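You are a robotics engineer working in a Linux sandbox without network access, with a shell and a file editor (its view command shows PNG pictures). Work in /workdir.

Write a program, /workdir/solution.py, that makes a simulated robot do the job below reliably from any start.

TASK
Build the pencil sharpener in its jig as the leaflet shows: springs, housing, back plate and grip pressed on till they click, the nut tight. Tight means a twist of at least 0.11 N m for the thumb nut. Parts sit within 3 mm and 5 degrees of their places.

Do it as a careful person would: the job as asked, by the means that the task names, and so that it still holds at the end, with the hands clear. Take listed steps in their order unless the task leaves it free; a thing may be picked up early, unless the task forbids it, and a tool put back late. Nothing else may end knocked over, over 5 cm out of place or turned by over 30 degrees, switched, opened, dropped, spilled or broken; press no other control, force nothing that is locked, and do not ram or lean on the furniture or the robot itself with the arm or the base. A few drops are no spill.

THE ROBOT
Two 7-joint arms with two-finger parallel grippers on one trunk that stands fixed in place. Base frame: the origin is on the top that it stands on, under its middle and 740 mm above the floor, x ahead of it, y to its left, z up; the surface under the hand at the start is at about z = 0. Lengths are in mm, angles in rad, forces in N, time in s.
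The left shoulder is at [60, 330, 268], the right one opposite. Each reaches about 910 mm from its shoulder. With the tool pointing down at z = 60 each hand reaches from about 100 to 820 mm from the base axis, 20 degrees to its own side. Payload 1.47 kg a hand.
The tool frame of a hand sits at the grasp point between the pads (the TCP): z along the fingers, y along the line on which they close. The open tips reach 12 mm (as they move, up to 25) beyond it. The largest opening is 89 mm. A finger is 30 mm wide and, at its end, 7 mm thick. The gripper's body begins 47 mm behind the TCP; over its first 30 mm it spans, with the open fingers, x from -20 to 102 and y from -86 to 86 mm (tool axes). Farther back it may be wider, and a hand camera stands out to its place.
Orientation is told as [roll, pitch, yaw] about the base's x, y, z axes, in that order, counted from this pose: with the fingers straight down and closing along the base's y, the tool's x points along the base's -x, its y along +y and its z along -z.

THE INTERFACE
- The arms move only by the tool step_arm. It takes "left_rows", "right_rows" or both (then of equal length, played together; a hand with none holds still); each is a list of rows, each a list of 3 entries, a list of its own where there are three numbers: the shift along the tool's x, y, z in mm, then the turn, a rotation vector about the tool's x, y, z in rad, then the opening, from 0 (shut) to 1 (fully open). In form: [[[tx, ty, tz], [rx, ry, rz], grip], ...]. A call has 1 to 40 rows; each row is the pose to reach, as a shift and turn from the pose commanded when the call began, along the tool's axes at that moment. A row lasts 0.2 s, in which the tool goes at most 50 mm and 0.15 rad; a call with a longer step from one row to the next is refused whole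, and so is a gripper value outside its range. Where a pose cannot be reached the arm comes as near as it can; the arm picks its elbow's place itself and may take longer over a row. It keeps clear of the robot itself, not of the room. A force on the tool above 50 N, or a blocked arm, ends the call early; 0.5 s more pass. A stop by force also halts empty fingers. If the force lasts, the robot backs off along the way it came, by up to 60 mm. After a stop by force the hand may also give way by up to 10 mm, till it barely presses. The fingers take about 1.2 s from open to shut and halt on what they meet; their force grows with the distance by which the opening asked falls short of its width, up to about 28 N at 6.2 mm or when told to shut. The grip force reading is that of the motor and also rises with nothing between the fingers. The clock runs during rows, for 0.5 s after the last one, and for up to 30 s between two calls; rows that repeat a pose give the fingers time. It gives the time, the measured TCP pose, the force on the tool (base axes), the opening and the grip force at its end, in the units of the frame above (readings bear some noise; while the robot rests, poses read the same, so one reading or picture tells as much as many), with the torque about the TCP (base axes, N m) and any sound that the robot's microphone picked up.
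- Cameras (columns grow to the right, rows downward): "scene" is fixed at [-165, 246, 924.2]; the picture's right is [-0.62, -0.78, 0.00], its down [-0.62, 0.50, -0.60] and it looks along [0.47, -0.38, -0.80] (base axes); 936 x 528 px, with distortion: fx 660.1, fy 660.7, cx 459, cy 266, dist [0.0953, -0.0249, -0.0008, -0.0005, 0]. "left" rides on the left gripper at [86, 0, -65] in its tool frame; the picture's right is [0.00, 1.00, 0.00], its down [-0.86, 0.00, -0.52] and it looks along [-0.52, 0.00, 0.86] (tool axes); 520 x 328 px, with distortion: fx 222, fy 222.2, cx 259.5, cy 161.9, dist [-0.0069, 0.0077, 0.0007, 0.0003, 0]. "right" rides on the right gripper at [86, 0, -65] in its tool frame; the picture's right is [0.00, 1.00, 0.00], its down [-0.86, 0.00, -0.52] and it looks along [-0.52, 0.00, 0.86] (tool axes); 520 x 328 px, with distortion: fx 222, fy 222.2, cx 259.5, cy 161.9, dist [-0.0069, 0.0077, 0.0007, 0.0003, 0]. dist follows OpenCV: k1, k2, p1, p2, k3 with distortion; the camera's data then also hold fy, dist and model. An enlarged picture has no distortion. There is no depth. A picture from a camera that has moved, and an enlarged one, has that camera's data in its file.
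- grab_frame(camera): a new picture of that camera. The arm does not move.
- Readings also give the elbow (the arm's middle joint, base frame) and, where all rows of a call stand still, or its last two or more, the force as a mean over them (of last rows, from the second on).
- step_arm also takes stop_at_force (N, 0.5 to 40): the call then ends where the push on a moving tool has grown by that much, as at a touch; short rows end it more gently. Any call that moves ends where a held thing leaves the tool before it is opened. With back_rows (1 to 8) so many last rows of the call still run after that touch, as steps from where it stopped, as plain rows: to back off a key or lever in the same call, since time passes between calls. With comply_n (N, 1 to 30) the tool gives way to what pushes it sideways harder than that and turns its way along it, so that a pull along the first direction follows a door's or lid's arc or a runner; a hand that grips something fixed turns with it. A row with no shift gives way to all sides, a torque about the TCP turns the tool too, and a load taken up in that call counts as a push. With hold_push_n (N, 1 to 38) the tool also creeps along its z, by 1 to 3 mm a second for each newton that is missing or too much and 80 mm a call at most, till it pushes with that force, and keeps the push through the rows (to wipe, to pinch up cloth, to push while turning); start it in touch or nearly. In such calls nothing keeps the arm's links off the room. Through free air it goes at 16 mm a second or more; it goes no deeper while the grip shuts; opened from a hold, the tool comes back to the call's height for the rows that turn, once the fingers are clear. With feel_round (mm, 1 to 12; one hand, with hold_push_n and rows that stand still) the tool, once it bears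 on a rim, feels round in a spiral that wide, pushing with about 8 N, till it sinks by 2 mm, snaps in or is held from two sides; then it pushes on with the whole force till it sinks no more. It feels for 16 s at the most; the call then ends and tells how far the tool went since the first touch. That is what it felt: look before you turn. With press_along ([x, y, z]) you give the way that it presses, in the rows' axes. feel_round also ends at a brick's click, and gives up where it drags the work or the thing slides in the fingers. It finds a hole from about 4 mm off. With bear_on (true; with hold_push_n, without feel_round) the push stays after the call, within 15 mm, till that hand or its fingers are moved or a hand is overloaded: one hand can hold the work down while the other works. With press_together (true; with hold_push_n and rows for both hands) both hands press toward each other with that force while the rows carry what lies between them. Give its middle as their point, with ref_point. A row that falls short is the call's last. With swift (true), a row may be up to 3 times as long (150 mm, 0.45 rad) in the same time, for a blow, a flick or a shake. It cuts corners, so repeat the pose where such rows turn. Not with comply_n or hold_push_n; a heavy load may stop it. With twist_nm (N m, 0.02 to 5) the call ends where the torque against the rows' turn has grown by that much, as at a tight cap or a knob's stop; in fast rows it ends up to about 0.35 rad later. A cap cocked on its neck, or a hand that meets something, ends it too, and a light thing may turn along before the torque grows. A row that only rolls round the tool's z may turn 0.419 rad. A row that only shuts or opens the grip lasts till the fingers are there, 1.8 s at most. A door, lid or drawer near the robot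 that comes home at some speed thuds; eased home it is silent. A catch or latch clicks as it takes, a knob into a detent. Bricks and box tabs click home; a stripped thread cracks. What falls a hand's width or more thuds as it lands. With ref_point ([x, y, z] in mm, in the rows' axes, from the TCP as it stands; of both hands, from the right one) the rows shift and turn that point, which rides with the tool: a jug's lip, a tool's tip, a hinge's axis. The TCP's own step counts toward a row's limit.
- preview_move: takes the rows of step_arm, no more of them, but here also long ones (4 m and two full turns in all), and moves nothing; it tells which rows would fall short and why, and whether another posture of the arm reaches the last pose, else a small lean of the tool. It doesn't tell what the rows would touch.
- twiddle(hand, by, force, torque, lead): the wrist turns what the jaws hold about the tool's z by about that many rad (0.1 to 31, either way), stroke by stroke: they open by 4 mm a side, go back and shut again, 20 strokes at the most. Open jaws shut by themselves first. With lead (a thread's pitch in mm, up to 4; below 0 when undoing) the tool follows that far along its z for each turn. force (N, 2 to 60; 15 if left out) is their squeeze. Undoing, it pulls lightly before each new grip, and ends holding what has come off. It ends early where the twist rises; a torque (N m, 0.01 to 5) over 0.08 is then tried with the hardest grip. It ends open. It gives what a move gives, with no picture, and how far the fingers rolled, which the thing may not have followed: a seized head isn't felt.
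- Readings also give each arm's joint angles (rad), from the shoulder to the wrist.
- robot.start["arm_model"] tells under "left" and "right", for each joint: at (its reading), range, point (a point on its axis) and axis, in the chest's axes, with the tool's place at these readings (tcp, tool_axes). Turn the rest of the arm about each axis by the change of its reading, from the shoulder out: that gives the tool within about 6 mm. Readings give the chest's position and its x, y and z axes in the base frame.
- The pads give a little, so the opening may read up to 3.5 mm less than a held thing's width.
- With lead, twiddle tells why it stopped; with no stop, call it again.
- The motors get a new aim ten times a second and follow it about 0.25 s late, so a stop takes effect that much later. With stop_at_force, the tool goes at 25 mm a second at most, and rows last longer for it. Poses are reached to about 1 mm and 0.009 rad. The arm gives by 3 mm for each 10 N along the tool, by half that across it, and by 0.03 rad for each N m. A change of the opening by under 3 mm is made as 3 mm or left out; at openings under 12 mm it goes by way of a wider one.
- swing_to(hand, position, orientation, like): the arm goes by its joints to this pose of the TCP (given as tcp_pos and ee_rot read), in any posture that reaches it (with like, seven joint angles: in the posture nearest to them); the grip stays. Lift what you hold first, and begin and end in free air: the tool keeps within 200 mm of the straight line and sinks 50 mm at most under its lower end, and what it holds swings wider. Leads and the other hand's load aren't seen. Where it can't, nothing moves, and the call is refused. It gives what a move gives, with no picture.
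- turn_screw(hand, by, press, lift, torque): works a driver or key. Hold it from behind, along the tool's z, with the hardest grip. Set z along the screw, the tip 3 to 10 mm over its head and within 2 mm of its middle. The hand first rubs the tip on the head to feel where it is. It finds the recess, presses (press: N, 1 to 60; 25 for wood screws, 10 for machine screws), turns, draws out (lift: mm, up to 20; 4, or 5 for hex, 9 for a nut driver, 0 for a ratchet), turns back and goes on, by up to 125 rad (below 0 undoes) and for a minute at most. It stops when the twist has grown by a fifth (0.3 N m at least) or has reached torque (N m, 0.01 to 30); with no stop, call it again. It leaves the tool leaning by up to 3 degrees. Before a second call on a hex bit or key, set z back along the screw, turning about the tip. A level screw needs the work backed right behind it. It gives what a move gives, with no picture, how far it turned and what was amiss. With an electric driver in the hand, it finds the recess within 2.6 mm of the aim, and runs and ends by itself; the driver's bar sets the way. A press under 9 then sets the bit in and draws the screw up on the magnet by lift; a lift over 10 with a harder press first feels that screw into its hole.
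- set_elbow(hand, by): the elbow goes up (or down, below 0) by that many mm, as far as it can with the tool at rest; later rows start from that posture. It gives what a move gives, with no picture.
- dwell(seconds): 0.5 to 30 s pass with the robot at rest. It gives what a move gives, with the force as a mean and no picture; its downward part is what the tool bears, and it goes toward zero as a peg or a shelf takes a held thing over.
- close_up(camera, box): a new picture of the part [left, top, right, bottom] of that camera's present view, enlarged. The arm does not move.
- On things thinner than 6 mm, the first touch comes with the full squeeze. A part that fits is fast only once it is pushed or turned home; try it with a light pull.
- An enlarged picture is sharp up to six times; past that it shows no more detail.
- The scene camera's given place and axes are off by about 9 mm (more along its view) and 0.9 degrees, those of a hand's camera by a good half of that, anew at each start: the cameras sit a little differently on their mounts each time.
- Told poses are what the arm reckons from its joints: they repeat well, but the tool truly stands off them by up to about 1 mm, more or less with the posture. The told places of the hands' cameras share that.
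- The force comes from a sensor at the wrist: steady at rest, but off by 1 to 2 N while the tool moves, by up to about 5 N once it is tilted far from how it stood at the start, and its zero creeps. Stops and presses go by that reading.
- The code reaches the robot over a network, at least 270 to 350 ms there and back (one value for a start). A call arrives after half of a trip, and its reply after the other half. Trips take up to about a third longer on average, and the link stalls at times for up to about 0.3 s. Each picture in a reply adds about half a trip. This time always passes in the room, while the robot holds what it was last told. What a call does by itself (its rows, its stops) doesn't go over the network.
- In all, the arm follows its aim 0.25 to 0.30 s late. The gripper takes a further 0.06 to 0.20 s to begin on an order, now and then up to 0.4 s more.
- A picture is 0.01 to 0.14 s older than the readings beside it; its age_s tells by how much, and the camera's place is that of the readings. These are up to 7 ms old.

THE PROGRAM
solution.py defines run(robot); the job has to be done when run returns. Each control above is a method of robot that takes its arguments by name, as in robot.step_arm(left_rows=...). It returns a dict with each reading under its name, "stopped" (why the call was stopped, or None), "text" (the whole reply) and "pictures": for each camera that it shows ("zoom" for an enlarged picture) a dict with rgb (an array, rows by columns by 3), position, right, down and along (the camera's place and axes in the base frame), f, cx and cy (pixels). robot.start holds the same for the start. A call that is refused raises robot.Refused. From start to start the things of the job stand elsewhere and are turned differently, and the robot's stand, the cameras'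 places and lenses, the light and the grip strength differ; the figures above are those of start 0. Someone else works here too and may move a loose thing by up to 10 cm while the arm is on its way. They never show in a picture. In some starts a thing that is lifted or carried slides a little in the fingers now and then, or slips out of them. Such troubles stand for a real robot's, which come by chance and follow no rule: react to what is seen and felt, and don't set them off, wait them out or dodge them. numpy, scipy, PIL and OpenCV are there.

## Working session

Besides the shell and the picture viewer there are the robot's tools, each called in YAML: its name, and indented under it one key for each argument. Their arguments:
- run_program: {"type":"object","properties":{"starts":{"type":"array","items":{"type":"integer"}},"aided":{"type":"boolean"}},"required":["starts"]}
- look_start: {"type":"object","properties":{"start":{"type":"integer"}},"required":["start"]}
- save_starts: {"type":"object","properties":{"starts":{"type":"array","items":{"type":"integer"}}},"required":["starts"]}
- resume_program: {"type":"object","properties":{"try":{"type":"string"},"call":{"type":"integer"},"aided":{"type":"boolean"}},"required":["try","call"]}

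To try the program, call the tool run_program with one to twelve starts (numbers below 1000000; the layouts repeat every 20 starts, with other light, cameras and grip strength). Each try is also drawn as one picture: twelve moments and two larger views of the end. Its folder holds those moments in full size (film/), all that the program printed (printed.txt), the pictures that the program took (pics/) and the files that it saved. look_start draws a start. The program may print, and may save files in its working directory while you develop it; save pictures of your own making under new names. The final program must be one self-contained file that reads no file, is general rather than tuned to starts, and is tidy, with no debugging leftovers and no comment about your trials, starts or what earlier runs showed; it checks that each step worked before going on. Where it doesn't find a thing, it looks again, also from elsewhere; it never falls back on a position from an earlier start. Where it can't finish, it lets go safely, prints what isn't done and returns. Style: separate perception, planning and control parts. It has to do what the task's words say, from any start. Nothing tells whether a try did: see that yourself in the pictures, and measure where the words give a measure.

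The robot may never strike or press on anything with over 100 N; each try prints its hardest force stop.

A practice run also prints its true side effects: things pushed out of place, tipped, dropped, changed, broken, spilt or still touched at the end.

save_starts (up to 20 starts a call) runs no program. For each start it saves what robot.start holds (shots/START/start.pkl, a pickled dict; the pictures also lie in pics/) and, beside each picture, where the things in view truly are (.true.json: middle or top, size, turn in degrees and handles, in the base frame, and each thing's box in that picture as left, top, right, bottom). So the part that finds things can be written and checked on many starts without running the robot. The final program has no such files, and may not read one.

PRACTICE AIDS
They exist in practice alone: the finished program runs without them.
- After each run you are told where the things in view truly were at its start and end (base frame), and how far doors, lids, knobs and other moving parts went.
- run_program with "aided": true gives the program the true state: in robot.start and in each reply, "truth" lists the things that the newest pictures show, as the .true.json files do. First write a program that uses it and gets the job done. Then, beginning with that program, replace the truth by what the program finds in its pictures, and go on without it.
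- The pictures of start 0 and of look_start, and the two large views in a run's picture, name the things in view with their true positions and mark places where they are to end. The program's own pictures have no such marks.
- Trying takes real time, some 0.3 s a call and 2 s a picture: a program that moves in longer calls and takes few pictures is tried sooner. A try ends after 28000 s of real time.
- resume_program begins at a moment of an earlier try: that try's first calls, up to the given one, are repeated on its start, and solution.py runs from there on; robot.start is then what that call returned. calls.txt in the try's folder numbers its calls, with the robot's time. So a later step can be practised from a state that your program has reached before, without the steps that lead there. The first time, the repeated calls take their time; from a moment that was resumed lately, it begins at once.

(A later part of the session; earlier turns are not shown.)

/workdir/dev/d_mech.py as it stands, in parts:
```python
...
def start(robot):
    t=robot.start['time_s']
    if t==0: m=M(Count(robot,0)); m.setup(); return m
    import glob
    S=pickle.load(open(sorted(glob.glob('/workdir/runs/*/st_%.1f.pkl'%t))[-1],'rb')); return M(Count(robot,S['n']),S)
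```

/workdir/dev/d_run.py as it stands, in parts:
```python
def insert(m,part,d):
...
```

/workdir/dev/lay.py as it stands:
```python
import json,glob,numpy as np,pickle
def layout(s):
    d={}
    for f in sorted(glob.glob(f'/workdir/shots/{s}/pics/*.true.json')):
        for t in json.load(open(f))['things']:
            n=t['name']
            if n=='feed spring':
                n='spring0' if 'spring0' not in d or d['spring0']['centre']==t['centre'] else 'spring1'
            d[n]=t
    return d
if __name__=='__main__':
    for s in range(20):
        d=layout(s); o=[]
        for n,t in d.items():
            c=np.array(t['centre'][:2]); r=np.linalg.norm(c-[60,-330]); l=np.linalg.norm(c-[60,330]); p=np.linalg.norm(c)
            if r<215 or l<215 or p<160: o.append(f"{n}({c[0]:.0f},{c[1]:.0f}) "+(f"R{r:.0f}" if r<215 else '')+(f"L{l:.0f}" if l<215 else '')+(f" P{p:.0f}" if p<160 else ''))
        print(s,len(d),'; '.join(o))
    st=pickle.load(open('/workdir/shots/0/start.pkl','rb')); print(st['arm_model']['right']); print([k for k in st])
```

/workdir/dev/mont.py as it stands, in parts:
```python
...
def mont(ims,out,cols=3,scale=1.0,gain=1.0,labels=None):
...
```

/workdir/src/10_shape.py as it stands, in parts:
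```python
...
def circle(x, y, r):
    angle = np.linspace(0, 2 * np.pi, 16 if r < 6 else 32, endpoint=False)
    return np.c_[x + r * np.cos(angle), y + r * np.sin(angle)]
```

```bash
cd /workdir; cat dev/d_mech.py dev/d_run.py; cat dev/d_survey.py dev/mont.py
```

```text
ALL=[JIG,BLOCK]+STEPS; BY={p.name:p for p in ALL}
class Count:
    def __init__(s,r,n): s.r=r; s.n=n; s.start=r.start; s.Refused=r.Refused; s.truth={}; s.note(r.start)
    def note(s,rep):
        for t in rep.get('truth',[]): s.truth[t['name']+(str(np.round(t['centre'])) if 'spring' in t['name'] else '')]=t
    def __getattr__(s,k):
        def f(**a):
            s.n+=1; rep=getattr(s.r,k)(**a); s.note(rep); s.last=rep
            ex={q:v for q,v in rep.items() if not q.startswith(('left','right','chest','stopped')) and q not in('text','time_s','pictures','truth','stopped')}
            if k=='twiddle' and not rep.get('stopped'): ex={}
            if rep.get('stopped') or any(ex.values()): print('   #',s.n,k,str(rep.get('stopped')).replace('the force on the tool changed by as much as was asked; the commanded pose now lies on the row','touch')[:160],ex)
            return rep
        return f
def from_truth(t,dyaw=0,off=0,z=0): return flat(*t['centre'][:2],z+.4,np.radians(t['yaw'])+dyaw)@flat(off)
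def state(R): return 'z %.2f F %s w %.1f'%(R.pose[2,3],R.read('ft_force'),R.opening)
class M:
    def __init__(s,robot,S=None):
        s.r=robot; s.k=0
        if S is None: s.L,s.R=Arm(robot,'left'),Arm(robot,'right'); s.P={}; s.done=[]; s.kin={'kin'+n[0].upper():(robot.start['arm_model'][n],robot.start['chest position']) for n in('left','right')}
        else:
            for n in 'LR':
                a=Arm.__new__(Arm); a.__dict__.update(S[n]); a.robot=robot; a.joints=Kinematics(*S['kin'+n]); setattr(s,n,a)
            s.P={BY[n]:p for n,p in S['P'].items()}; s.done=[BY[n] for n in S['done']]; s.kin={k:S[k] for k in('kinL','kinR')}; s.held=S.get('held'); s.g=Grasp(**S['g']) if S.get('g') else None
    def save(s,tag):
        s.R.reading=s.r.dwell(seconds=.5)
        S={n:{k:v for k,v in getattr(s,n).__dict__.items() if k not in('robot','joints')} for n in 'LR'}; S.update(s.kin)
        S.update(P={p.name:v for p,v in s.P.items()},done=[p.name for p in s.done],n=s.r.n,held=getattr(s,'held',None),g=s.g.__dict__ if getattr(s,'g',None) else None)
        pickle.dump(S,open('st_%.1f.pkl'%s.R.reading['time_s'],'wb')); print('== saved',tag,'call',s.r.n,'t',s.R.reading['time_s'])
    def shot(s,tag,views,bodies,others=()):
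        for v in views:
            s.k+=1; cv2.imwrite(f'o{s.k:03d}_{tag}.png'.replace(' ','_'),overlay(v,bodies,others))
        pickle.dump(dict(views=[vdump(v) for v in views],P={p.name:v for p,v in s.P.items()},poses=[b[1] for b in bodies]),open(f'v{s.k:03d}_{tag}.pkl'.replace(' ','_'),'wb'))
    def setup(s):
        L,R=s.L,s.R; T=s.r.truth
        for a in (L,R):
            p=polar(a.base,a.aim); p[0]-=40; p[2]=400; a.follow([from_polar(a.base,*p)])
        L.swing(from_polar(L.base,220,-.3,620)); R.swing(flat(300,-60,330,np.pi))
        J=flat(296,-119,.4,0); C=[]
        for side,turn in ((130,-.75),(-130,-.75),(0,-2.3),(0,-.75),(0,.8),(0,2.35)):
            p=polar(R.base,J@flat(-21,side,150)); R.swing(from_polar(R.base,*p[:3],turn)); print(R.read('joint angles'),pv(inverse(R.aim)@R.pose))
            C.append(R.picture_of(apply(J,JIG.shape.edges[0])))
        pickle.dump([vdump(v) for v in C],open('cal.pkl','wb'))
        f,R.mount=calibrate(C,JIG.shape,J,R.mount); print(pv(f.pose),f.score,pv(inverse(R.told_mount)@R.mount))
        P=s.P; P[JIG]=f.pose; P[BLOCK]=from_truth(T['pegged block'])
        for p,o in PEGS.items(): P[p]=P[BLOCK]@o
        h=np.pi/2
        for p,n,a,o in [(CHUCK,'chuck',h,-8.5),(FRONT,'front plate',h,26),(BUSH,'bush',0,0),(DRAWER,'clear drawer',h,0),(RING,'ring gear',h,0),(HOUSING,'housing',h,26),(BACK,'back plate',h,26),(COLLAR,'collar',0,0),(CRANK,'crank',h,21.5),(GRIP,'crank grip',0,0)]: P[p]=from_truth(T[n],a,o)
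        P[NUT]=flat(127,-483,.4)
        s.save('setup')
    def others(s,*ex): return [(p.shape,v) for p,v in s.P.items() if p not in ex]
    def near(s,pose,*ex): return [b for b in s.others(*ex) if np.linalg.norm(b[1][:2,3]-pose[:2,3])<180]
    def go(s,G,z=200):
        R=s.R
        if R.aim[2,3]<z-1: R.follow([shifted(R.aim,dz=z-R.aim[2,3])])
        R.swing(shifted(G,dz=max(0,z-G[2,3])))
    def pick(s,part,gi=None):
        R=s.R; P=s.P; J=P[JIG]
        opts=[(abs(polar(R.base,P[part]@flat(yaw=a)@g.hand())[3])+.5*abs(polar(R.base,J@part.seat@g.hand())[3]),a,i) for i,g in enumerate(part.grasps) for a in np.arange(part.turns)*2*np.pi/part.turns if gi in(None,i)]
        if part in PEGS and part.turns>1: opts=[o for o in opts if abs(wrap(yaw_of(P[part]@flat(yaw=o[1])@part.grasps[o[2]].hand())-yaw_of(P[BLOCK]),np.pi))<.14]
        _,a,i=min(opts); g=s.g=part.grasps[i]; P[part]=P[part]@flat(yaw=a); top=part.shape.edges[0][:,2].max()
        rnd=part.turns==ROUND
        s.go(P[part]@g.hand()); R.open_to(min(g.width+14,88.8)); R.follow([shifted(P[part]@g.hand(),dz=max(top-g.tip,0)+25)])
        v=[R.picture_of(apply(P[part],part.shape.edges[0]),12)]
        z=P[part][2,3]-(0.4 if part not in PEGS else P[BLOCK][2,3]+PEGS[part][2,3])
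        F=search(v,part.shape,P[part][:2,3]-130,P[part][:2,3]+130,P[part][2,3],part.turns,s.near(P[part],part),3) if part not in PEGS else []
        f=refine(v,part.shape,P[part],(3,3,.2,1e-4,1e-4,1e-4 if rnd else .05),s.near(P[part],part),(2.5,1.5,.8,.4,.2,.2))
        print(part.name,'look',pv(inverse(P[part])@f.pose),round(f.score,2),[(pv(inverse(P[part])@k.pose),round(k.score,2)) for k in F[:2]])
        if F and F[0].score>f.score+.2:
            f=refine(v,part.shape,F[0].pose if not rnd else flat(*F[0].pose[:3,3],yaw_of(P[part])),(1,1,.2,1e-4,1e-4,1e-4 if rnd else .05),s.near(P[part],part))
        P[part]=f.pose; s.shot(part.name+' look',v,[(part.shape,f.pose)],s.near(f.pose,part))
        if f.score<.3: raise Stuck('not seen')
        H=P[part]@g.hand(); R.follow([shifted(H,dz=max(top-g.tip,0)+8)]); R.follow([H],stop_at_force=6)
        print(' at grasp',pv(inverse(H)@R.pose),state(R))
        R.open_to(0); R.follow([R.aim]); v=[R.picture_of(apply(P[part],part.shape.edges[0]))]
        f=refine(v,part.shape,P[part],(1,1,.1,1e-4,1e-4,1e-4 if rnd else .03),s.near(P[part],part))
        s.held=inverse(v[0].hand)@f.pose; print(' shut',state(R),'in hand',pv(s.held@g.hand()),round(f.score,2)); s.shot(part.name+' shut',v,[(part.shape,f.pose)],s.near(f.pose,part))
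        del P[part]
        R.follow([shifted(R.aim,dz=30)],stride=10); print(' lifted',state(R))
    def rejig(s,V,extra):
        P=s.P; rel={p:inverse(P[JIG])@P[p] for p in s.done}; whole=joined([(JIG.shape,flat())]+[(p.shape,r) for p,r in rel.items() if p is not SPINDLE])
        f=refine(V,whole,P[JIG],(.7,.7,.3,1e-4,1e-4,.003),extra+([(SPINDLE.shape,P[SPINDLE])] if SPINDLE in rel else []),(.8,.4,.2,.2)); print('   jig',pv(inverse(P[JIG])@f.pose),round(f.score,2),f.points)
        P[JIG]=flat(*f.pose[:3,3],yaw_of(f.pose))
        for p,r in rel.items(): P[p]=P[JIG]@r
    def refit(s,base,V,extra):
        P=s.P; oth=extra+[(p.shape,P[p]) for p in [JIG]+s.done if p is not base]
        if base is SPINDLE: f=max((refine(V,base.shape,P[base]@flat(yaw=a),(.4,.4,.05,.015,.015,.1),oth,(1.2,.8,.4,.2,.15),pivot=P[base]@flat(z=10)) for a in(0,-.25,.25)),key=lambda f:f.score)
        else: f=refine(V,base.shape,P[base],(.5,.5,.05,1e-4,1e-4,1e-4 if base.turns==ROUND else .03),oth,(.8,.4,.2,.2))
        print('   base',base.name,pv(inverse(P[JIG]@base.seat)@f.pose),round(f.score,2),f.points,'top',apply(inverse(P[JIG])@f.pose,[0,0,72])[:2] if base is SPINDLE else ''); P[base]=f.pose
    def line_up(s,part,h):
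        R=s.R; P=s.P; base=part.base; rnd=part.turns==ROUND
        def target():
            T=P[base]@inverse(base.seat)@part.seat; N=P[JIG]@part.seat
            if part is BACK and h>20: T[:2,3]=apply(P[SPINDLE],[0,0,72])[:2]
            elif base is SPINDLE and part is not ROLLER: T[:2,3]=apply(P[SPINDLE],[0,0,72 if part is not NUT else 84])[:2]
            return flat(*T[:2,3],N[2,3],yaw_of(N if rnd or base.turns==ROUND else T))
        def hand(T): return flat(*(T[:3,3]-flat(yaw=yaw_of(T@inverse(s.held)))[:3,:3]@s.held[:3,3]),yaw_of(T@inverse(s.held)))
        G=hand(shifted(target(),dz=h))
        if R.aim[2,3]-G[2,3]>30 and h==part.halts[0]: R.follow([shifted(G,dz=10)])
        if h!=part.halts[0]: R.follow([shifted(R.aim,dz=G[2,3]-R.aim[2,3])],stop_at_force=5); print('   down to halt',pv(inverse(G)@R.pose),state(R))
        R.follow([G],stop_at_force=5)
        mine=R.pose@s.held
        V=[R.picture_of(apply(P[JIG],JIG.shape.edges[0])),R.picture_of(np.r_[apply(mine,part.shape.edges[0]),apply(target(),part.shape.edges[0])],2)]
        f=refine(V,part.shape,mine,(1,1,.2,.003,.01,1e-4 if rnd else .02),[(p.shape,P[p]) for p in [JIG]+s.done]); mine=f.pose
        new=inverse(V[0].hand)@mine; print(' halt',h,'held change',pv(inverse(s.held)@new),round(f.score,2),f.points); s.held=new
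        s.rejig(V,[(part.shape,mine)])
        if base is not JIG: s.refit(base,V,[(part.shape,mine)])
        s.shot(part.name+' halt',V,[(part.shape,mine)]+[(p.shape,P[p]) for p in [JIG]+s.done])
        s.T=target(); G=hand(shifted(s.T,dz=h))
        n=s.r.n; R.arrive(G,wiggle=.025 if h>20 or rnd else 0); print('   arrive',s.r.n-n,pv(inverse(G)@R.pose)); s.G=shifted(G,dz=-h)
    def carry(s,part):
        s.go(s.P[JIG]@part.seat@inverse(s.held),z=150+s.held[2,3]*-1+10)
        for h in part.halts: s.line_up(part,h)
    def lower(s,d=-2.,force=5):
        R=s.R; R.follow([shifted(s.G,dz=d)],stop_at_force=force); print('   lower: above seat',pv(inverse(s.G)@R.pose),state(R))
    def press(s,limit=30,step=3.):
        R=s.R; p0=R.pose; f0=R.read('ft_force'); out=unit(p0[:2,3]-R.base); heard=False
        for i in range(9):
            F=R.read('ft_force')-f0; drift=R.pose[:2,3]-p0[:2,3]-.15*F[:2]
            R.follow([shifted(R.aim,*(-.25*step*out-.7*drift),-step)]*2); print('   push',pv(inverse(s.G)@R.pose),state(R))
            if R.reading.get('heard') or R.read('ft_force')[2]-f0[2]>limit: heard=R.reading.get('heard'); break
        R.follow([shifted(p0,dz=R.pose[2,3]-p0[2,3]-.5)]); print('   eased',pv(inverse(s.G)@R.pose),state(R)); return heard
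    def release(s,part,gap=5):
        R=s.R; P=s.P; P[part]=R.pose@s.held; s.done.append(part)
        R.open_to(s.g.width+gap); R.follow([shifted(R.aim,dz=45)],stride=15); s.check(part)
    def check(s,part):
        R=s.R; P=s.P; rel=inverse(P[JIG])@P[part]; P[part]=P[JIG]@flat(*rel[:2,3],part.seat[2,3],yaw_of(rel))
        V=[R.picture_of(apply(P[part],part.shape.edges[0]))]
        if SPINDLE in s.done: V.append(R.picture_of(apply(P[SPINDLE],[(0,0,50),(0,0,84)]),12))
        f=refine(V,part.shape,P[part],(1,1,.5,.005,.005,1e-4 if part.turns==ROUND else .03),s.near(P[part],part))
        print(' placed',pv(inverse(P[JIG]@part.seat)@f.pose),round(f.score,2),f.points,[(k,t['centre'],t['yaw'],t.get('tilt')) for k,t in s.r.truth.items() if (part.name.split()[0] in k or k=='spindle') and abs(t['centre'][1]+120)<60][-2:])
        s.refit(part,V,[])
        if SPINDLE in s.done and part is not SPINDLE: s.refit(SPINDLE,V,[])
        s.shot(part.name+' placed',V,[(p.shape,P[p]) for p in s.done[-1:]+[SPINDLE]*(SPINDLE in s.done[:-1])],s.near(P[part],part,SPINDLE))
def start(robot):
    t=robot.start['time_s']
    if t==0: m=M(Count(robot,0)); m.setup(); return m
    import glob
    S=pickle.load(open(sorted(glob.glob('/workdir/runs/*/st_%.1f.pkl'%t))[-1],'rb')); return M(Count(robot,S['n']),S)
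def insert(m,part,d):
    R=m.R
    for k,(dx,dy) in enumerate([(0,0),(.8,0),(-.8,0),(0,.8),(0,-.8)]):
        if k: R.follow([shifted(R.aim,dz=2)]); R.arrive(shifted(m.G,dx,dy,R.pose[2,3]-m.G[2,3]),wiggle=0)
        R.follow([shifted(m.G,dx,dy,d)],stop_at_force=5); print('   lower: above seat',pv(inverse(m.G)@R.pose),state(R))
        h=R.pose[2,3]-m.G[2,3]
        if h<max(d,0)+(3.2 if part.clicks else 1.5): return True
        if k==0: m.shot(part.name+' jam',[R.picture_of(apply(m.T,part.shape.edges[0]),20)],[])
    return False
def tr(m):
    v=m.R.picture([130,60,390,224]); m.shot('nut',[v],[])
    print('     ',[(k,t['centre'],t['yaw']) for k,t in m.r.truth.items() if k in('crank','thumb nut','spindle')])

def fetch(m,part,lean,r):
    R=m.R; P=m.P; g=part.grasps[0]; p=polar(R.base,P[part]@g.hand()); p[2]+=0; 
    H=from_polar(R.base,*p[:3],0,lean)@flat(0,0,0); H=shifted(H,*(-unit(P[part][:2,3]-R.base)*22*np.sin(lean)))
    far=polar(R.base,H); far[0]=r; F=from_polar(R.base,*far)
    m.go(from_polar(R.base,r,far[1],200),200); R.open_to(g.width+16)
    R.follow([shifted(F,dz=60),shifted(H,dz=40),H],stop_at_force=6); print('fetch',pv(inverse(H)@R.pose),R.read('joint angles'),R.reading['text'][:200])
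    R.open_to(0); print(state(R)); R.follow([shifted(H,dz=30),shifted(F,dz=30)]); R.follow([shifted(F,dz=-1)],stop_at_force=3); R.open_to(g.width+16)
    P[part]=shifted(P[part],*(F[:2,3]-H[:2,3])); R.follow([shifted(F,dz=60),from_polar(R.base,r,far[1],120)])



def run(robot):
    m=start(robot); R=m.R; L=m.L; P=m.P
    def T(tag=''): 
        r=m.r.close_up(camera='scene',box=[380,220,560,400]); d={t['name']:t for t in r['truth']}; y=lambda n:d[n]['yaw'] if n in d else np.nan
        print(tag,'crank',y('crank'),'sp-cr',wrap(y('spindle')-y('crank'),360),'nut-sp',wrap(y('thumb nut')-y('spindle'),360),[(d[n]['centre'],d[n].get('tilt')) for n in('crank','thumb nut') if n in d])
    if CRANK not in m.done:
        P[CRANK]=flat(219,-442,.4,np.radians(52))@flat(21.5)
        part=CRANK
        m.pick(part); m.carry(part)
        if not insert(m,part,-2): m.save(part.name+' jam'); return
        m.release(part,5)
        part=NUT; fetch(m,part,.2,250); m.pick(part); m.carry(part); m.lower(3,3)
    J=P[JIG]; c=apply(R.pose@m.held,[0,0,0]); az=polar(R.base,flat(*c)); H=lambda turn,dz=0: from_polar(R.base,az[0],az[1],J[2,3]+113+finger_reach(24)+dz,turn)
    R.open_to(34); R.swing(H(-.1))
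    G=J@flat(yaw=np.radians(85))@flat(39,0,100)@leaning(-1.2)@flat(z=24.2,yaw=-np.pi/2)
    L.reading=R.reading; L.open_to(0); L.swing(shifted(G@flat(z=90),dz=120)); L.follow([G@flat(z=30)]); L.follow([G],stop_at_force=6); m.save('stop placed'); T()
    t0=time.time()
    for k in range(22):
        push=dict(hold_push_n=8) if k else {}
        rows=[[[0,0,0],[0,0,0],0.]]*(7 if k else 2)+[[[0,0,0],[0,0,.4*j],0.] for j in range(1,7)]
        R.reading=rep=m.r.step_arm(right_rows=rows,twist_nm=.06,**push); R.aim=R.pose
        print(k,state(R),R.read('ft_torque'),rep['left_ft_force'],round(polar(R.base,R.pose)[3],2),rep['time_s'],round(time.time()-t0))
        R.open_to(34); R.swing(H(-.1))
        if k%3==0 or k>11:
            T(); 
            if k>13: R.picture([100,20,420,222]); print([(t['name'],t['yaw']) for t in m.r.last['truth'] if t['name'] in('crank','spindle','thumb nut')])
        if rep['stopped'] and k>8: break
    m.save('run down')
    for k in range(4):
        R.reading=rep=m.r.twiddle(hand='right',by=2.2,lead=.8,torque=.15); R.aim=R.pose; R.grip=R.opening/88.8; print(rep['fingers rolled'],state(R)); T()
        if rep['stopped']: break
        R.swing(H(-.1))
    R.follow([shifted(R.aim,dz=50)]); R.picture([100,20,420,222]); print([(t['name'],t['yaw']) for t in m.r.last['truth'] if t['name'] in('crank','spindle','thumb nut')])
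import pickle
FULL_OPENING=88.8
def run(robot):
    L,R=Arm(robot,'left'),Arm(robot,'right'); out=[]; truth={}
    def keep(v,tag):
        out.append(dict(rgb=v.rgb,f=v.focal,cx=v.centre[0],cy=v.centre[1],hand=v.hand,opening=v.opening,tag=tag,mount=R.told_mount))
        for t in R.reading.get('truth',[]): truth[t['name']+str(t['centre'])]=t
    try:
        for a in (L,R):
            p=polar(a.base,a.aim); p[0]-=40; p[2]=400; print(a.follow([from_polar(a.base,*p)]))
        L.swing(from_polar(L.base,220,-.3,620)); print(L.read('joint angles'),L.read('elbow'))
        R.grip=0.
        for k,(r,az,turn) in enumerate([(330,-1.1,0),(380,0,0),(480,.87,-.87),(430,1.3,2.3),(280,.8,2.35)]):
            G=from_polar(R.base,r,az,330,turn)
            if k==0: R.swing(G); R.open_to(0)
            else:
                path=arc_between(R.base,R.aim,G); print(R.can_follow(path),R.follow(path))
            print(R.reading['time_s'],R.read('joint angles'),to_vector(inverse(G)@R.pose).round(3))
            for v0 in (0,126):
                for u0 in (0,160,320): keep(R.picture([u0,v0,u0+200,v0+126]),k)
    finally:
        pickle.dump(dict(pics=out,truth=list(truth.values())),open('a.pkl','wb'))
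import sys,cv2,numpy as np,glob
def mont(ims,out,cols=3,scale=1.0,gain=1.0,labels=None):
    h=max(i.shape[0] for i in ims); w=max(i.shape[1] for i in ims)
    L=[]
    for k,i in enumerate(ims):
        c=np.zeros((h,w,3),np.uint8); c[:i.shape[0],:i.shape[1]]=np.clip(i*gain,0,255)
        if scale!=1: c=cv2.resize(c,None,fx=scale,fy=scale,interpolation=cv2.INTER_AREA if scale<1 else cv2.INTER_CUBIC)
        cv2.putText(c,str(labels[k]) if labels else str(k),(3,14),0,.45,(0,255,255),1)
        L.append(c)
    while len(L)%cols: L.append(np.zeros_like(L[0]))
    cv2.imwrite(out,np.vstack([np.hstack(L[i:i+cols]) for i in range(0,len(L),cols)]))
if __name__=='__main__':
    out=sys.argv[1]; cols=int(sys.argv[2]); sc=float(sys.argv[3]); f=sys.argv[4:]
    mont([cv2.imread(x) for x in f],out,cols,sc,labels=[x.split('/')[-1][:-4] for x in f])
```

```bash
cd /workdir; python3 dev/lay.py | cut -c1-260; ls runs runs/028_start0 | head -80; python3 - <<'E'
import sys; sys.path.insert(0,'dev'); import lay
for n,t in lay.layout(0).items(): print(t)
E
```

```text
0 16 ring gear(260,-343) R200; collar(144,-174) R177; crank(219,-442) R194; housing(225,265) L177
1 16 chuck(134,-44)  P141; bush(162,-162) R197; ring gear(131,-224) R128; clear drawer(129,44)  P136; collar(215,-284) R162
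2 16 chuck(138,-131) R214; bush(138,-225) R131; ring gear(216,-411) R176; clear drawer(125,-54)  P136; collar(231,-295) R175; crank(134,-427) R122
3 16 chuck(252,318) L192; bush(144,262) L108; ring gear(48,163) L167; crank(-35,91)  P97; spring1(116,-129) R209; thumb nut(-90,-119)  P149; crank grip(13,-145) R191 P146
4 16 chuck(101,-163) R172; clear drawer(126,-38)  P132; collar(187,-330) R127; crank(111,-435) R117
5 16 bush(110,-104)  P151; ring gear(139,-233) R125; clear drawer(130,78)  P152; collar(219,-269) R170; crank(184,-456) R177; thumb nut(129,-393) R93
6 16 chuck(113,-67)  P131; bush(122,-236) R113; ring gear(161,-436) R146; clear drawer(114,17)  P115; collar(214,-322) R154; crank(72,-426) R97; housing(233,226) L202
7 16 chuck(137,16)  P138; front plate(135,215) L137; ring gear(71,-223) R108; clear drawer(67,123) L207 P140; collar(222,-189) R215; crank(250,-253) R205; crank grip(139,-388) R98
8 15 front plate(211,184) L210; bush(147,-149) R201; ring gear(137,-243) R116; collar(253,-303) R195
9 16 chuck(125,-40)  P131; bush(124,-271) R87; ring gear(167,-411) R134; collar(193,-294) R138; housing(163,212) L157
10 16 ring gear(167,-366) R113; clear drawer(143,-9)  P143; collar(214,-299) R157; crank grip(237,-351) R178
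11 15 chuck(144,-48)  P152; front plate(179,194) L181; bush(113,-161) R177; collar(157,-259) R120
12 16 chuck(95,-82)  P125; bush(102,-201) R136; ring gear(148,-403) R114; collar(135,-285) R87; thumb nut(73,-432) R103; crank grip(159,-502) R198
13 15 ring gear(230,-420) R192; collar(201,-338) R141; crank(121,-447) R132; thumb nut(143,-521) R208
14 16 chuck(129,-24)  P131; ring gear(118,-207) R136; collar(231,-319) R171; housing(268,279) L214
15 15 chuck(134,-144) R200; front plate(150,137) L213; bush(182,-279) R132; clear drawer(139,-38)  P144; collar(145,-241) R123
16 16 chuck(123,-51)  P133; bush(131,-281) R86; ring gear(182,-389) R136; collar(230,-309) R171; crank(76,-482) R153; housing(218,226) L189
17 16 bush(174,-197) R175; ring gear(209,-356) R151; clear drawer(139,50)  P148; collar(228,-292) R172; crank(113,-412) R98; housing(120,167) L174; crank grip(176,-455) R171
18 16 chuck(117,-83)  P143; bush(94,-225) R110; spindle(269,-304) R211; ring gear(166,-389) R121; clear drawer(113,-5)  P113; collar(151,-329) R91; crank(175,-493) R199; housing(156,220) L146
19 16 collar(136,-237) R120; crank(159,-326) R99; thumb nut(136,-413) R113
{'at': [-1.29311, -0.33318, 0.90583, 2.13628, 0.27629, 1.22732, 2.633], 'range': [[-3.05433, 3.05433], [-2.02458, 2.05949], [-3.05433, 3.05433], [-0.05236, 3.15905], [-3.05433, 3.05433], [-1.65806, 3.10669], [-3.05433, 3.05433]], 'point': [[60.0, -330.0, 0.0],
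['stopped', 'text', 'time_s', 'left_tcp_pos', 'left_ee_rot', 'left_ft_force', 'left_ft_torque', 'left_grip_width', 'left_gripper_force', 'left_joint angles', 'left_elbow', 'right_tcp_pos', 'right_ee_rot', 'right_ft_force', 'right_ft_torque', 'right_grip_width'
runs:
002_start0
003_start8
004_start0
005_start10
006_start8
007_start8
008_start8
009_start8
010_start8
011_start8
012_start10
013_start8
014_start8
015_start0
015_start1
015_start2
015_start3
015_start4
015_start5
015_start6
015_start7
015_start8
015_start9
016_start0
017_start0
018_start0
019_start0
020_start0
021_start0
022_start0
023_start0
024_start0
025_start0
026_start0
027_start0
028_start0

runs/028_start0:
calls.txt
film
film.png
o001_crank_look.png
o002_crank_shut.png
o003_crank_halt.png
o004_crank_halt.png
o005_crank_placed.png
o006_crank_placed.png
o007_thumb_nut_look.png
o008_thumb_nut_shut.png
o009_thumb_nut_halt.png
o010_thumb_nut_halt.png
pics
printed.txt
solution.py
st_624.5.pkl
st_807.3.pkl
v001_crank_look.pkl
v002_crank_shut.pkl
v004_crank_halt.pkl
v006_crank_placed.pkl
v007_thumb_nut_look.pkl
v008_thumb_nut_shut.pkl
v010_thumb_nut_halt.pkl
{'name': 'chuck', 'centre': [200.0, -7.0, 23.0], 'size': [46.0, 63.0, 46.0], 'yaw': -58.0, 'tilt': 0, 'foot_top_z': [0.0, 46.0], 'box': [408, 384, 454, 423]}
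{'name': 'front plate', 'centre': [379.0, 164.0, 29.0], 'size': [58.0, 112.0, 58.0], 'yaw': -106.0, 'tilt': 0, 'foot_top_z': [0.0, 58.0], 'box': [245, 337, 300, 422]}
{'name': 'bush', 'centre': [273.0, -282.0, 7.0], 'size': [16.0, 16.0, 14.0], 'yaw': -95.0, 'tilt': 0, 'foot_top_z': [0.0, 14.0], 'box': [528, 273, 538, 285]}
{'name': 'spindle', 'centre': [336.0, -254.0, 44.0], 'size': [23.0, 16.0, 84.0], 'yaw': -87.0, 'tilt': 0, 'foot_top_z': [2.0, 86.0], 'box': [491, 236, 504, 268]}
{'name': 'fluted roller', 'centre': [338.0, -306.0, 26.0], 'size': [12.0, 12.0, 28.0], 'yaw': -87.0, 'tilt': 0, 'foot_top_z': [12.0, 40.0], 'box': [515, 235, 523, 250]}
{'name': 'ring gear', 'centre': [260.0, -343.0, 4.0], 'size': [56.0, 42.0, 8.0], 'yaw': -83.0, 'tilt': 0, 'foot_top_z': [0.0, 8.0], 'box': [551, 257, 577, 279]}
{'name': 'clear drawer', 'centre': [203.0, 78.0, 27.0], 'size': [46.0, 42.0, 54.0], 'yaw': -80.0, 'tilt': 0, 'foot_top_z': [0.0, 54.0], 'box': [358, 400, 404, 456]}
{'name': 'collar', 'centre': [144.0, -174.0, 4.0], 'size': [18.0, 18.0, 8.0], 'yaw': -107.0, 'tilt': 0, 'foot_top_z': [0.0, 8.0], 'box': [531, 361, 544, 374]}
{'name': 'crank', 'centre': [219.0, -442.0, 12.0], 'size': [61.0, 18.0, 24.0], 'yaw': -128.0, 'tilt': 0, 'foot_top_z': [0.0, 24.0], 'box': [603, 250, 634, 260]}
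{'name': 'feed spring', 'centre': [341.0, -351.0, 27.0], 'size': [11.0, 11.0, 29.0], 'yaw': -87.0, 'tilt': 0, 'foot_top_z': [12.0, 41.0], 'box': [534, 223, 541, 237]}
{'name': 'feed spring', 'centre': [343.0, -396.0, 27.0], 'size': [11.0, 11.0, 29.0], 'yaw': -87.0, 'tilt': 0, 'foot_top_z': [12.0, 41.0], 'box': [551, 210, 559, 224]}
{'name': 'housing', 'centre': [225.0, 265.0, 26.0], 'size': [58.0, 112.0, 52.0], 'yaw': -102.0, 'tilt': 0, 'foot_top_z': [0.0, 52.0], 'box': [219, 449, 273, 486]}
{'name': 'back plate', 'centre': [314.0, 9.0, 6.0], 'size': [58.0, 112.0, 11.0], 'yaw': -16.0, 'tilt': 0, 'foot_top_z': [0.0, 11.0], 'box': [341, 328, 418, 382]}
{'name': 'crank grip', 'centre': [378.0, -509.0, 13.0], 'size': [17.0, 17.0, 25.0], 'yaw': -99.0, 'tilt': 0, 'foot_top_z': [0.0, 25.0], 'box': [580, 176, 590, 191]}
{'name': 'leaflet', 'centre': [540.0, -252.0, 133.0], 'size': [420.0, 193.0, 265.0], 'yaw': -76.0, 'tilt': 0, 'foot_top_z': [0.0, 265.0], 'box': [309, 10, 531, 297]}
{'name': 'pegged block', 'centre': [339.0, -321.0, 12.0], 'size': [200.0, 50.0, 24.0], 'yaw': -87.0, 'tilt': 0, 'foot_top_z': [0.0, 24.0], 'box': [474, 209, 573, 285]}
```

View /workdir/start0/pics/000_scene.png

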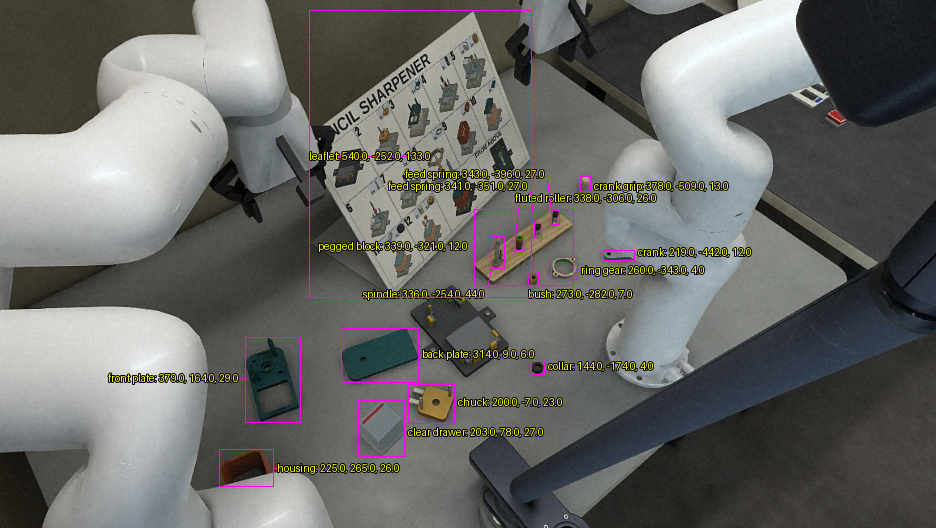

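```bash
cd /workdir; cat > dev/maps.py <<'E'
import sys,cv2,numpy as np; sys.path.insert(0,'/workdir/dev'); import lay; from mont import mont
def px(p,s=.42): return (int(250-p[1]*s),int(300-p[0]*s))
ims=[]
for s in range(20):
    im=np.full((380,560,3),255,np.uint8)
    for b,r in (((60,-330),63),((60,330),63),((0,0),55)): cv2.circle(im,px(b),int(r*.42),(90,90,90),-1)
    for r in (215,720): cv2.circle(im,px((60,-330)),int(r*.42),(200,200,255),1)
    for n,t in lay.layout(s).items():
        box=cv2.boxPoints(((t['centre'][0],t['centre'][1]),(t['size'][0],t['size'][1]),t['yaw']))
        cv2.polylines(im,[np.array([px(p) for p in box])],True,(0,0,0) if n!='leaflet' else (255,0,0),1)
        if 'spring' not in n and n not in('spindle','fluted roller'): cv2.putText(im,n.split()[-1 if n in('clear drawer','crank grip','thumb nut') else 0][:4],px(t['centre']),0,.3,(0,0,200),1)
    ims.append(im)
mont(ims[:9],'pics/m1.png',3); mont(ims[9:18],'pics/m2.png',3,labels=range(9,18)); mont(ims[18:],'pics/m3.png',3,labels=[18,19])
E
python3 dev/maps.py; cat runs/015_start1/printed.txt | head; ls runs/015_start1 runs/015_start1/pics
```

```text
None
None
[ 2.740e-01 -2.900e-01  1.600e-02  1.040e+00  2.000e-03  2.389e+00
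 -1.000e-02] [ 27.9 338.1 564.1]
13.1 [-1.054 -0.51  -0.035  2.225 -0.016  1.422  0.021] [ 0.438 -0.238  0.1   -0.002  0.003 -0.003]
Traceback (most recent call last):
runs/015_start1:
a.pkl
calls.txt
film
film.png
pics
printed.txt
solution.py

runs/015_start1/pics:
000_left.json
000_left.png
000_right.json
000_right.png
000_scene.json
000_scene.png
008_zoom.json
008_zoom.png
```

View /workdir/pics/m1.png

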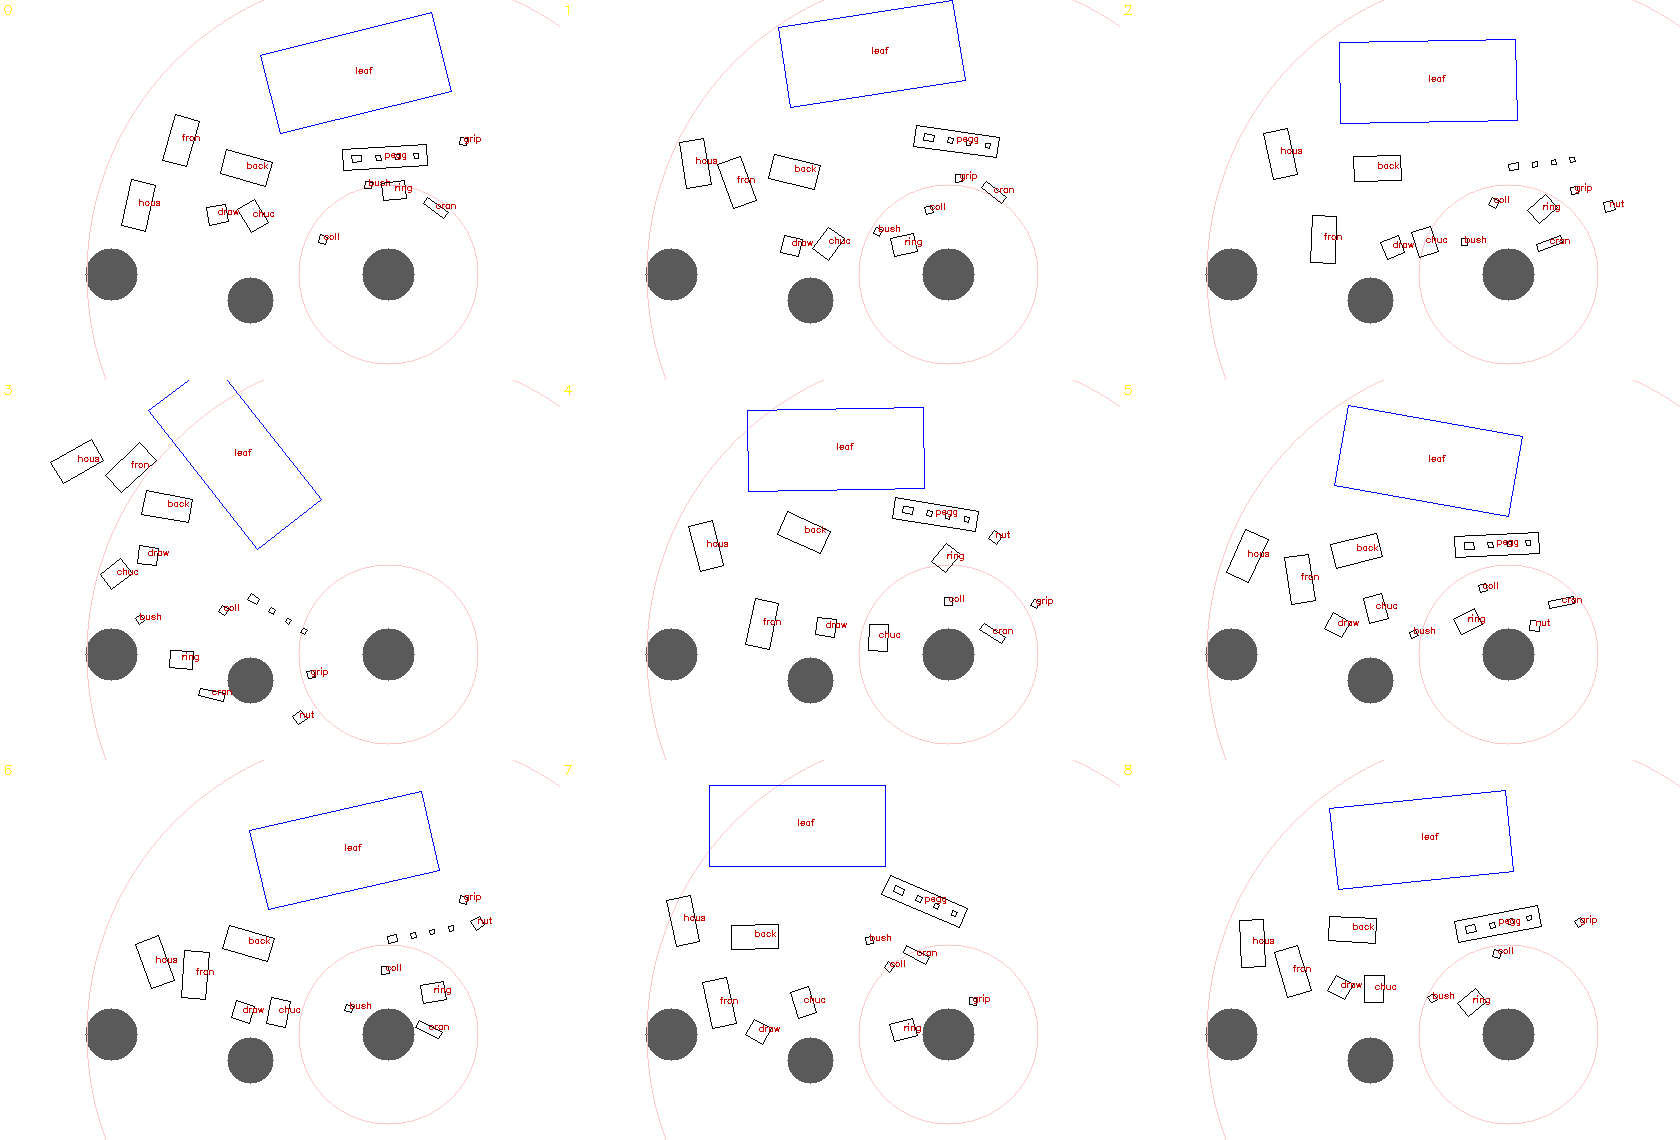

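View /workdir/pics/m2.png

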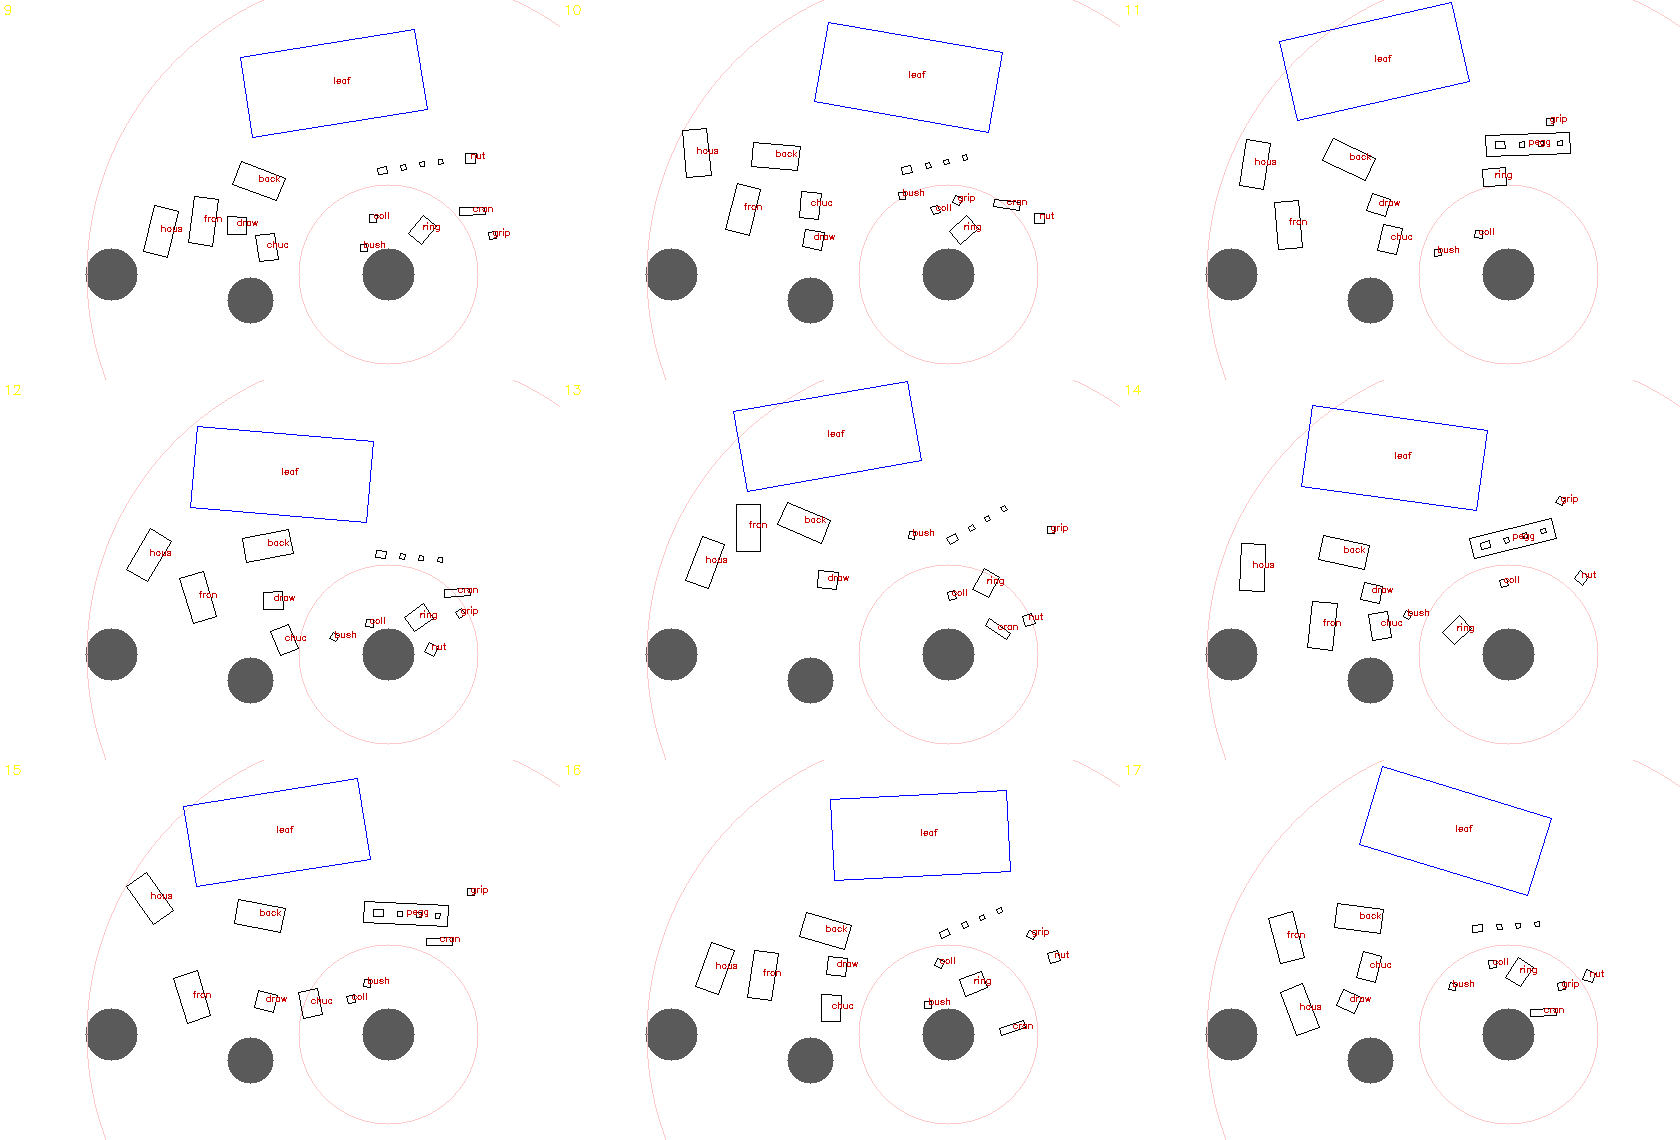

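```bash
cd /workdir; python3 - <<'E'
import pickle,numpy as np
np.set_printoptions(suppress=True,linewidth=170,precision=2)
for s in range(20):
    st=pickle.load(open(f'shots/{s}/start.pkl','rb'))
    print(s,st['left_tcp_pos'],st['left_ee_rot'],st['right_tcp_pos'],st['right_ee_rot'],st['chest position'],np.array(st['pictures']['scene']['position']))
st=pickle.load(open('shots/0/start.pkl','rb')); print(st['arm_model']); print(st['pictures']['scene'].keys())
E
cat runs/028_start0/calls.txt | tail -30
```

```text
0 [462.0, 32.8, 267.5] [0.0, 0.0, 0.0] [461.7, -444.6, 263.8] [0.0, 0.0, -0.002] [-0.0, -0.0, 268.0] [-165.   246.   924.2]
1 [459.1, -58.7, 223.9] [0.0, 0.0, 0.0] [438.4, -456.9, 311.3] [0.0, 0.0, 0.0] [0.1, 0.1, 267.9] [  23.3  -57.7 1072. ]
2 [507.1, -8.7, 267.1] [0.002, -0.001, 0.0] [68.3, -730.3, 343.8] [0.0, 0.0, 0.0] [-0.0, 0.1, 268.1] [-231.2  247.1  939.8]
3 [363.0, 527.4, 328.6] [-0.002, 0.002, 0.0] [511.8, 33.8, 256.5] [0.0, 0.0, -0.002] [0.0, -0.0, 268.0] [-525.1  -57.7  663.8]
4 [458.0, -66.1, 251.2] [0.0, 0.0, -0.001] [400.4, -500.4, 319.0] [0.0, 0.0, 0.0] [0.0, -0.2, 267.9] [ -732.8 -1318.6   980.2]
5 [462.3, 16.1, 292.2] [0.0, 0.0, 0.0] [415.5, -361.4, 323.9] [0.0, 0.0, 0.0] [0.1, -0.1, 267.9] [-158.3  366.5  920.5]
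6 [389.4, -42.5, 294.5] [-0.001, 0.0, 0.0] [68.0, -730.3, 325.8] [0.0, 0.0, 0.0] [0.0, -0.1, 268.2] [-208.5  320.4  907.9]
7 [377.8, 102.0, 335.0] [0.0, 0.0, -0.002] [449.5, -306.4, 257.6] [0.0, 0.0, 0.0] [0.1, -0.1, 267.9] [  25.7  -67.  1090.7]
8 [462.6, -1.5, 336.2] [0.0, 0.0, 0.0] [411.2, -454.4, 352.5] [0.0, 0.0, 0.0] [0.2, -0.0, 268.0] [-124.9   25.4 1013.7]
9 [388.7, -52.4, 310.5] [0.0, 0.002, -0.002] [68.8, -730.1, 323.3] [0.0, 0.0, 0.0] [-0.0, 0.1, 267.9] [-131.2  253.6  952.4]
10 [390.0, 35.2, 300.8] [0.0, 0.0, 0.0] [125.7, -725.4, 273.5] [0.0, 0.0, 0.0] [0.2, 0.1, 268.0] [-190.   332.9  963.8]
11 [463.0, -2.8, 246.2] [0.0, 0.0, 0.0] [346.8, -479.3, 353.7] [0.0, 0.002, -0.003] [0.1, 0.0, 268.0] [-116.4   30.  1031. ]
12 [459.8, -53.5, 223.6] [0.002, 0.0, -0.002] [68.1, -730.3, 331.0] [0.0, 0.0, 0.0] [-0.0, 0.0, 268.0] [-88.3   3.2 779.2]
13 [388.6, -50.4, 326.4] [-0.004, -0.002, 0.002] [68.3, -730.4, 253.1] [0.0, 0.0, 0.0] [0.0, -0.1, 268.2] [ 130.  -846.6  940.8]
14 [389.4, -38.1, 303.3] [0.0, 0.0, -0.002] [420.4, -483.7, 248.9] [0.0, 0.0, 0.0] [-0.2, 0.1, 268.1] [  -0.4  -64.8 1073.3]
15 [460.1, -50.0, 223.3] [0.002, 0.002, 0.0] [360.7, -530.0, 320.3] [0.0, 0.0, 0.0] [0.0, -0.1, 267.8] [ -97.7  118.6 1064.2]
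16 [463.0, -6.9, 308.9] [0.0, 0.0, 0.0] [68.2, -730.3, 288.0] [0.0, 0.0, 0.0] [-0.1, -0.1, 267.8] [ -52.5  -94.5 1118.2]
17 [461.4, 38.9, 223.7] [0.0, 0.0, 0.0] [229.1, -692.8, 297.9] [0.0, 0.0, 0.0] [0.0, -0.1, 268.0] [  27.4  107.7 1054.7]
18 [462.6, -3.6, 303.8] [0.0, 0.0, 0.0] [68.4, -730.2, 258.4] [0.0, 0.0, 0.0] [0.0, -0.0, 267.9] [-122.4  289.9  936.6]
19 [462.5, -16.7, 283.9] [0.0, 0.0, -0.001] [234.5, -690.4, 348.0] [0.0, 0.0, 0.0] [-0.1, -0.0, 268.1] [ -39.4   43.2 1103.3]
{'left': {'at': [0.40247, 0.07959, 0.2433, 1.83556, -0.02025, 1.22854, -2.48971], 'range': [[-3.05433, 3.05433], [-2.02458, 2.05949], [-3.05433, 3.05433], [-0.05236, 3.15905], [-3.05433, 3.05433], [-1.65806, 3.10669], [-3.05433, 3.05433]], 'point': [[60.0, 330.0, 0.0], [60.0, 330.0, 0.0], [81.5, 320.9, 292.1], [123.2, 289.3, 288.1], [401.3, 79.1, 246.2], [401.3, 79.1, 246.2], [461.8, 32.9, 149.2]], 'axis': [[0.0, 0.0, -1.0], [0.3917, 0.9201, 0.0], [-0.0732, 0.0312, -0.9968], [0.6011, 0.7989, -0.0192], [-0.7489, 0.5715, 0.3354], [0.6066, 0.795, -0.0002], [0.0, 0.0002, 1.0]], 'slides': [False, False, False, False, False, False, False], 'tcp': [461.8, 32.9, -0.6], 'tool_axes': [[-1.0, 0.0, 0.0], [0.0, 1.0, -0.0002], [0.0, -0.0002, -1.0]]}, 'right': {'at': [-1.29311, -0.33318, 0.90583, 2.13628, 0.27629, 1.22732, 2.633], 'range': [[-3.05433, 3.05433], [-2.02458, 2.05949], [-3.05433, 3.05433], [-0.05236, 3.15905], [-3.05433, 3.05433], [-1.65806, 3.10669], [-3.05433, 3.05433]], 'point': [[60.0, -330.0, 0.0], [60.0, -330.0, 0.0], [33.7, -237.8, 276.9], [81.8, -256.0, 287.5], [395.6, -407.2, 242.6], [395.6, -407.2, 242.6], [462.0, -444.4, 145.7]], 'axis': [[0.0, 0.0, 1.0], [0.9617, 0.2742, 0.0], [-0.0897, 0.3145, 0.945], [0.3896, 0.8843, -0.2574], [0.822, -0.4599, -0.336], [0.4881, 0.8728, -0.0005], [0.0005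, -0.0009, -1.0]], 'slides': [False, False, False, False, False, False, False], 'tcp': [462.0, -444.5, -4.1], 'tool_axes': [[-1.0, 0.0013, -0.0005], [0.0013, 1.0, -0.0009], [0.0005, -0.0009, -1.0]]}}
dict_keys(['position', 'right', 'down', 'along', 'f', 'cx', 'cy', 'fy', 'dist', 'model', 'age_s', 'rgb'])
448 770.1 s close_up
449 776.0 s step_arm
450 778.1 s step_arm
451 781.6 s swing_to
452 782.0 s close_up
453 788.5 s step_arm
454 790.6 s step_arm
455 794.1 s swing_to
456 794.5 s close_up
457 795.1 s close_up
458 800.5 s step_arm
459 802.1 s step_arm
460 804.9 s swing_to
461 805.3 s close_up
462 805.8 s close_up
463 807.3 s dwell
464 816.1 s twiddle
465 816.5 s close_up
466 820.0 s swing_to
467 828.2 s twiddle
468 828.6 s close_up
469 832.2 s swing_to
470 840.4 s twiddle
471 840.7 s close_up
472 844.3 s swing_to
473 852.9 s twiddle
474 853.3 s close_up
475 856.9 s swing_to
476 858.2 s step_arm
477 858.7 s close_up
```

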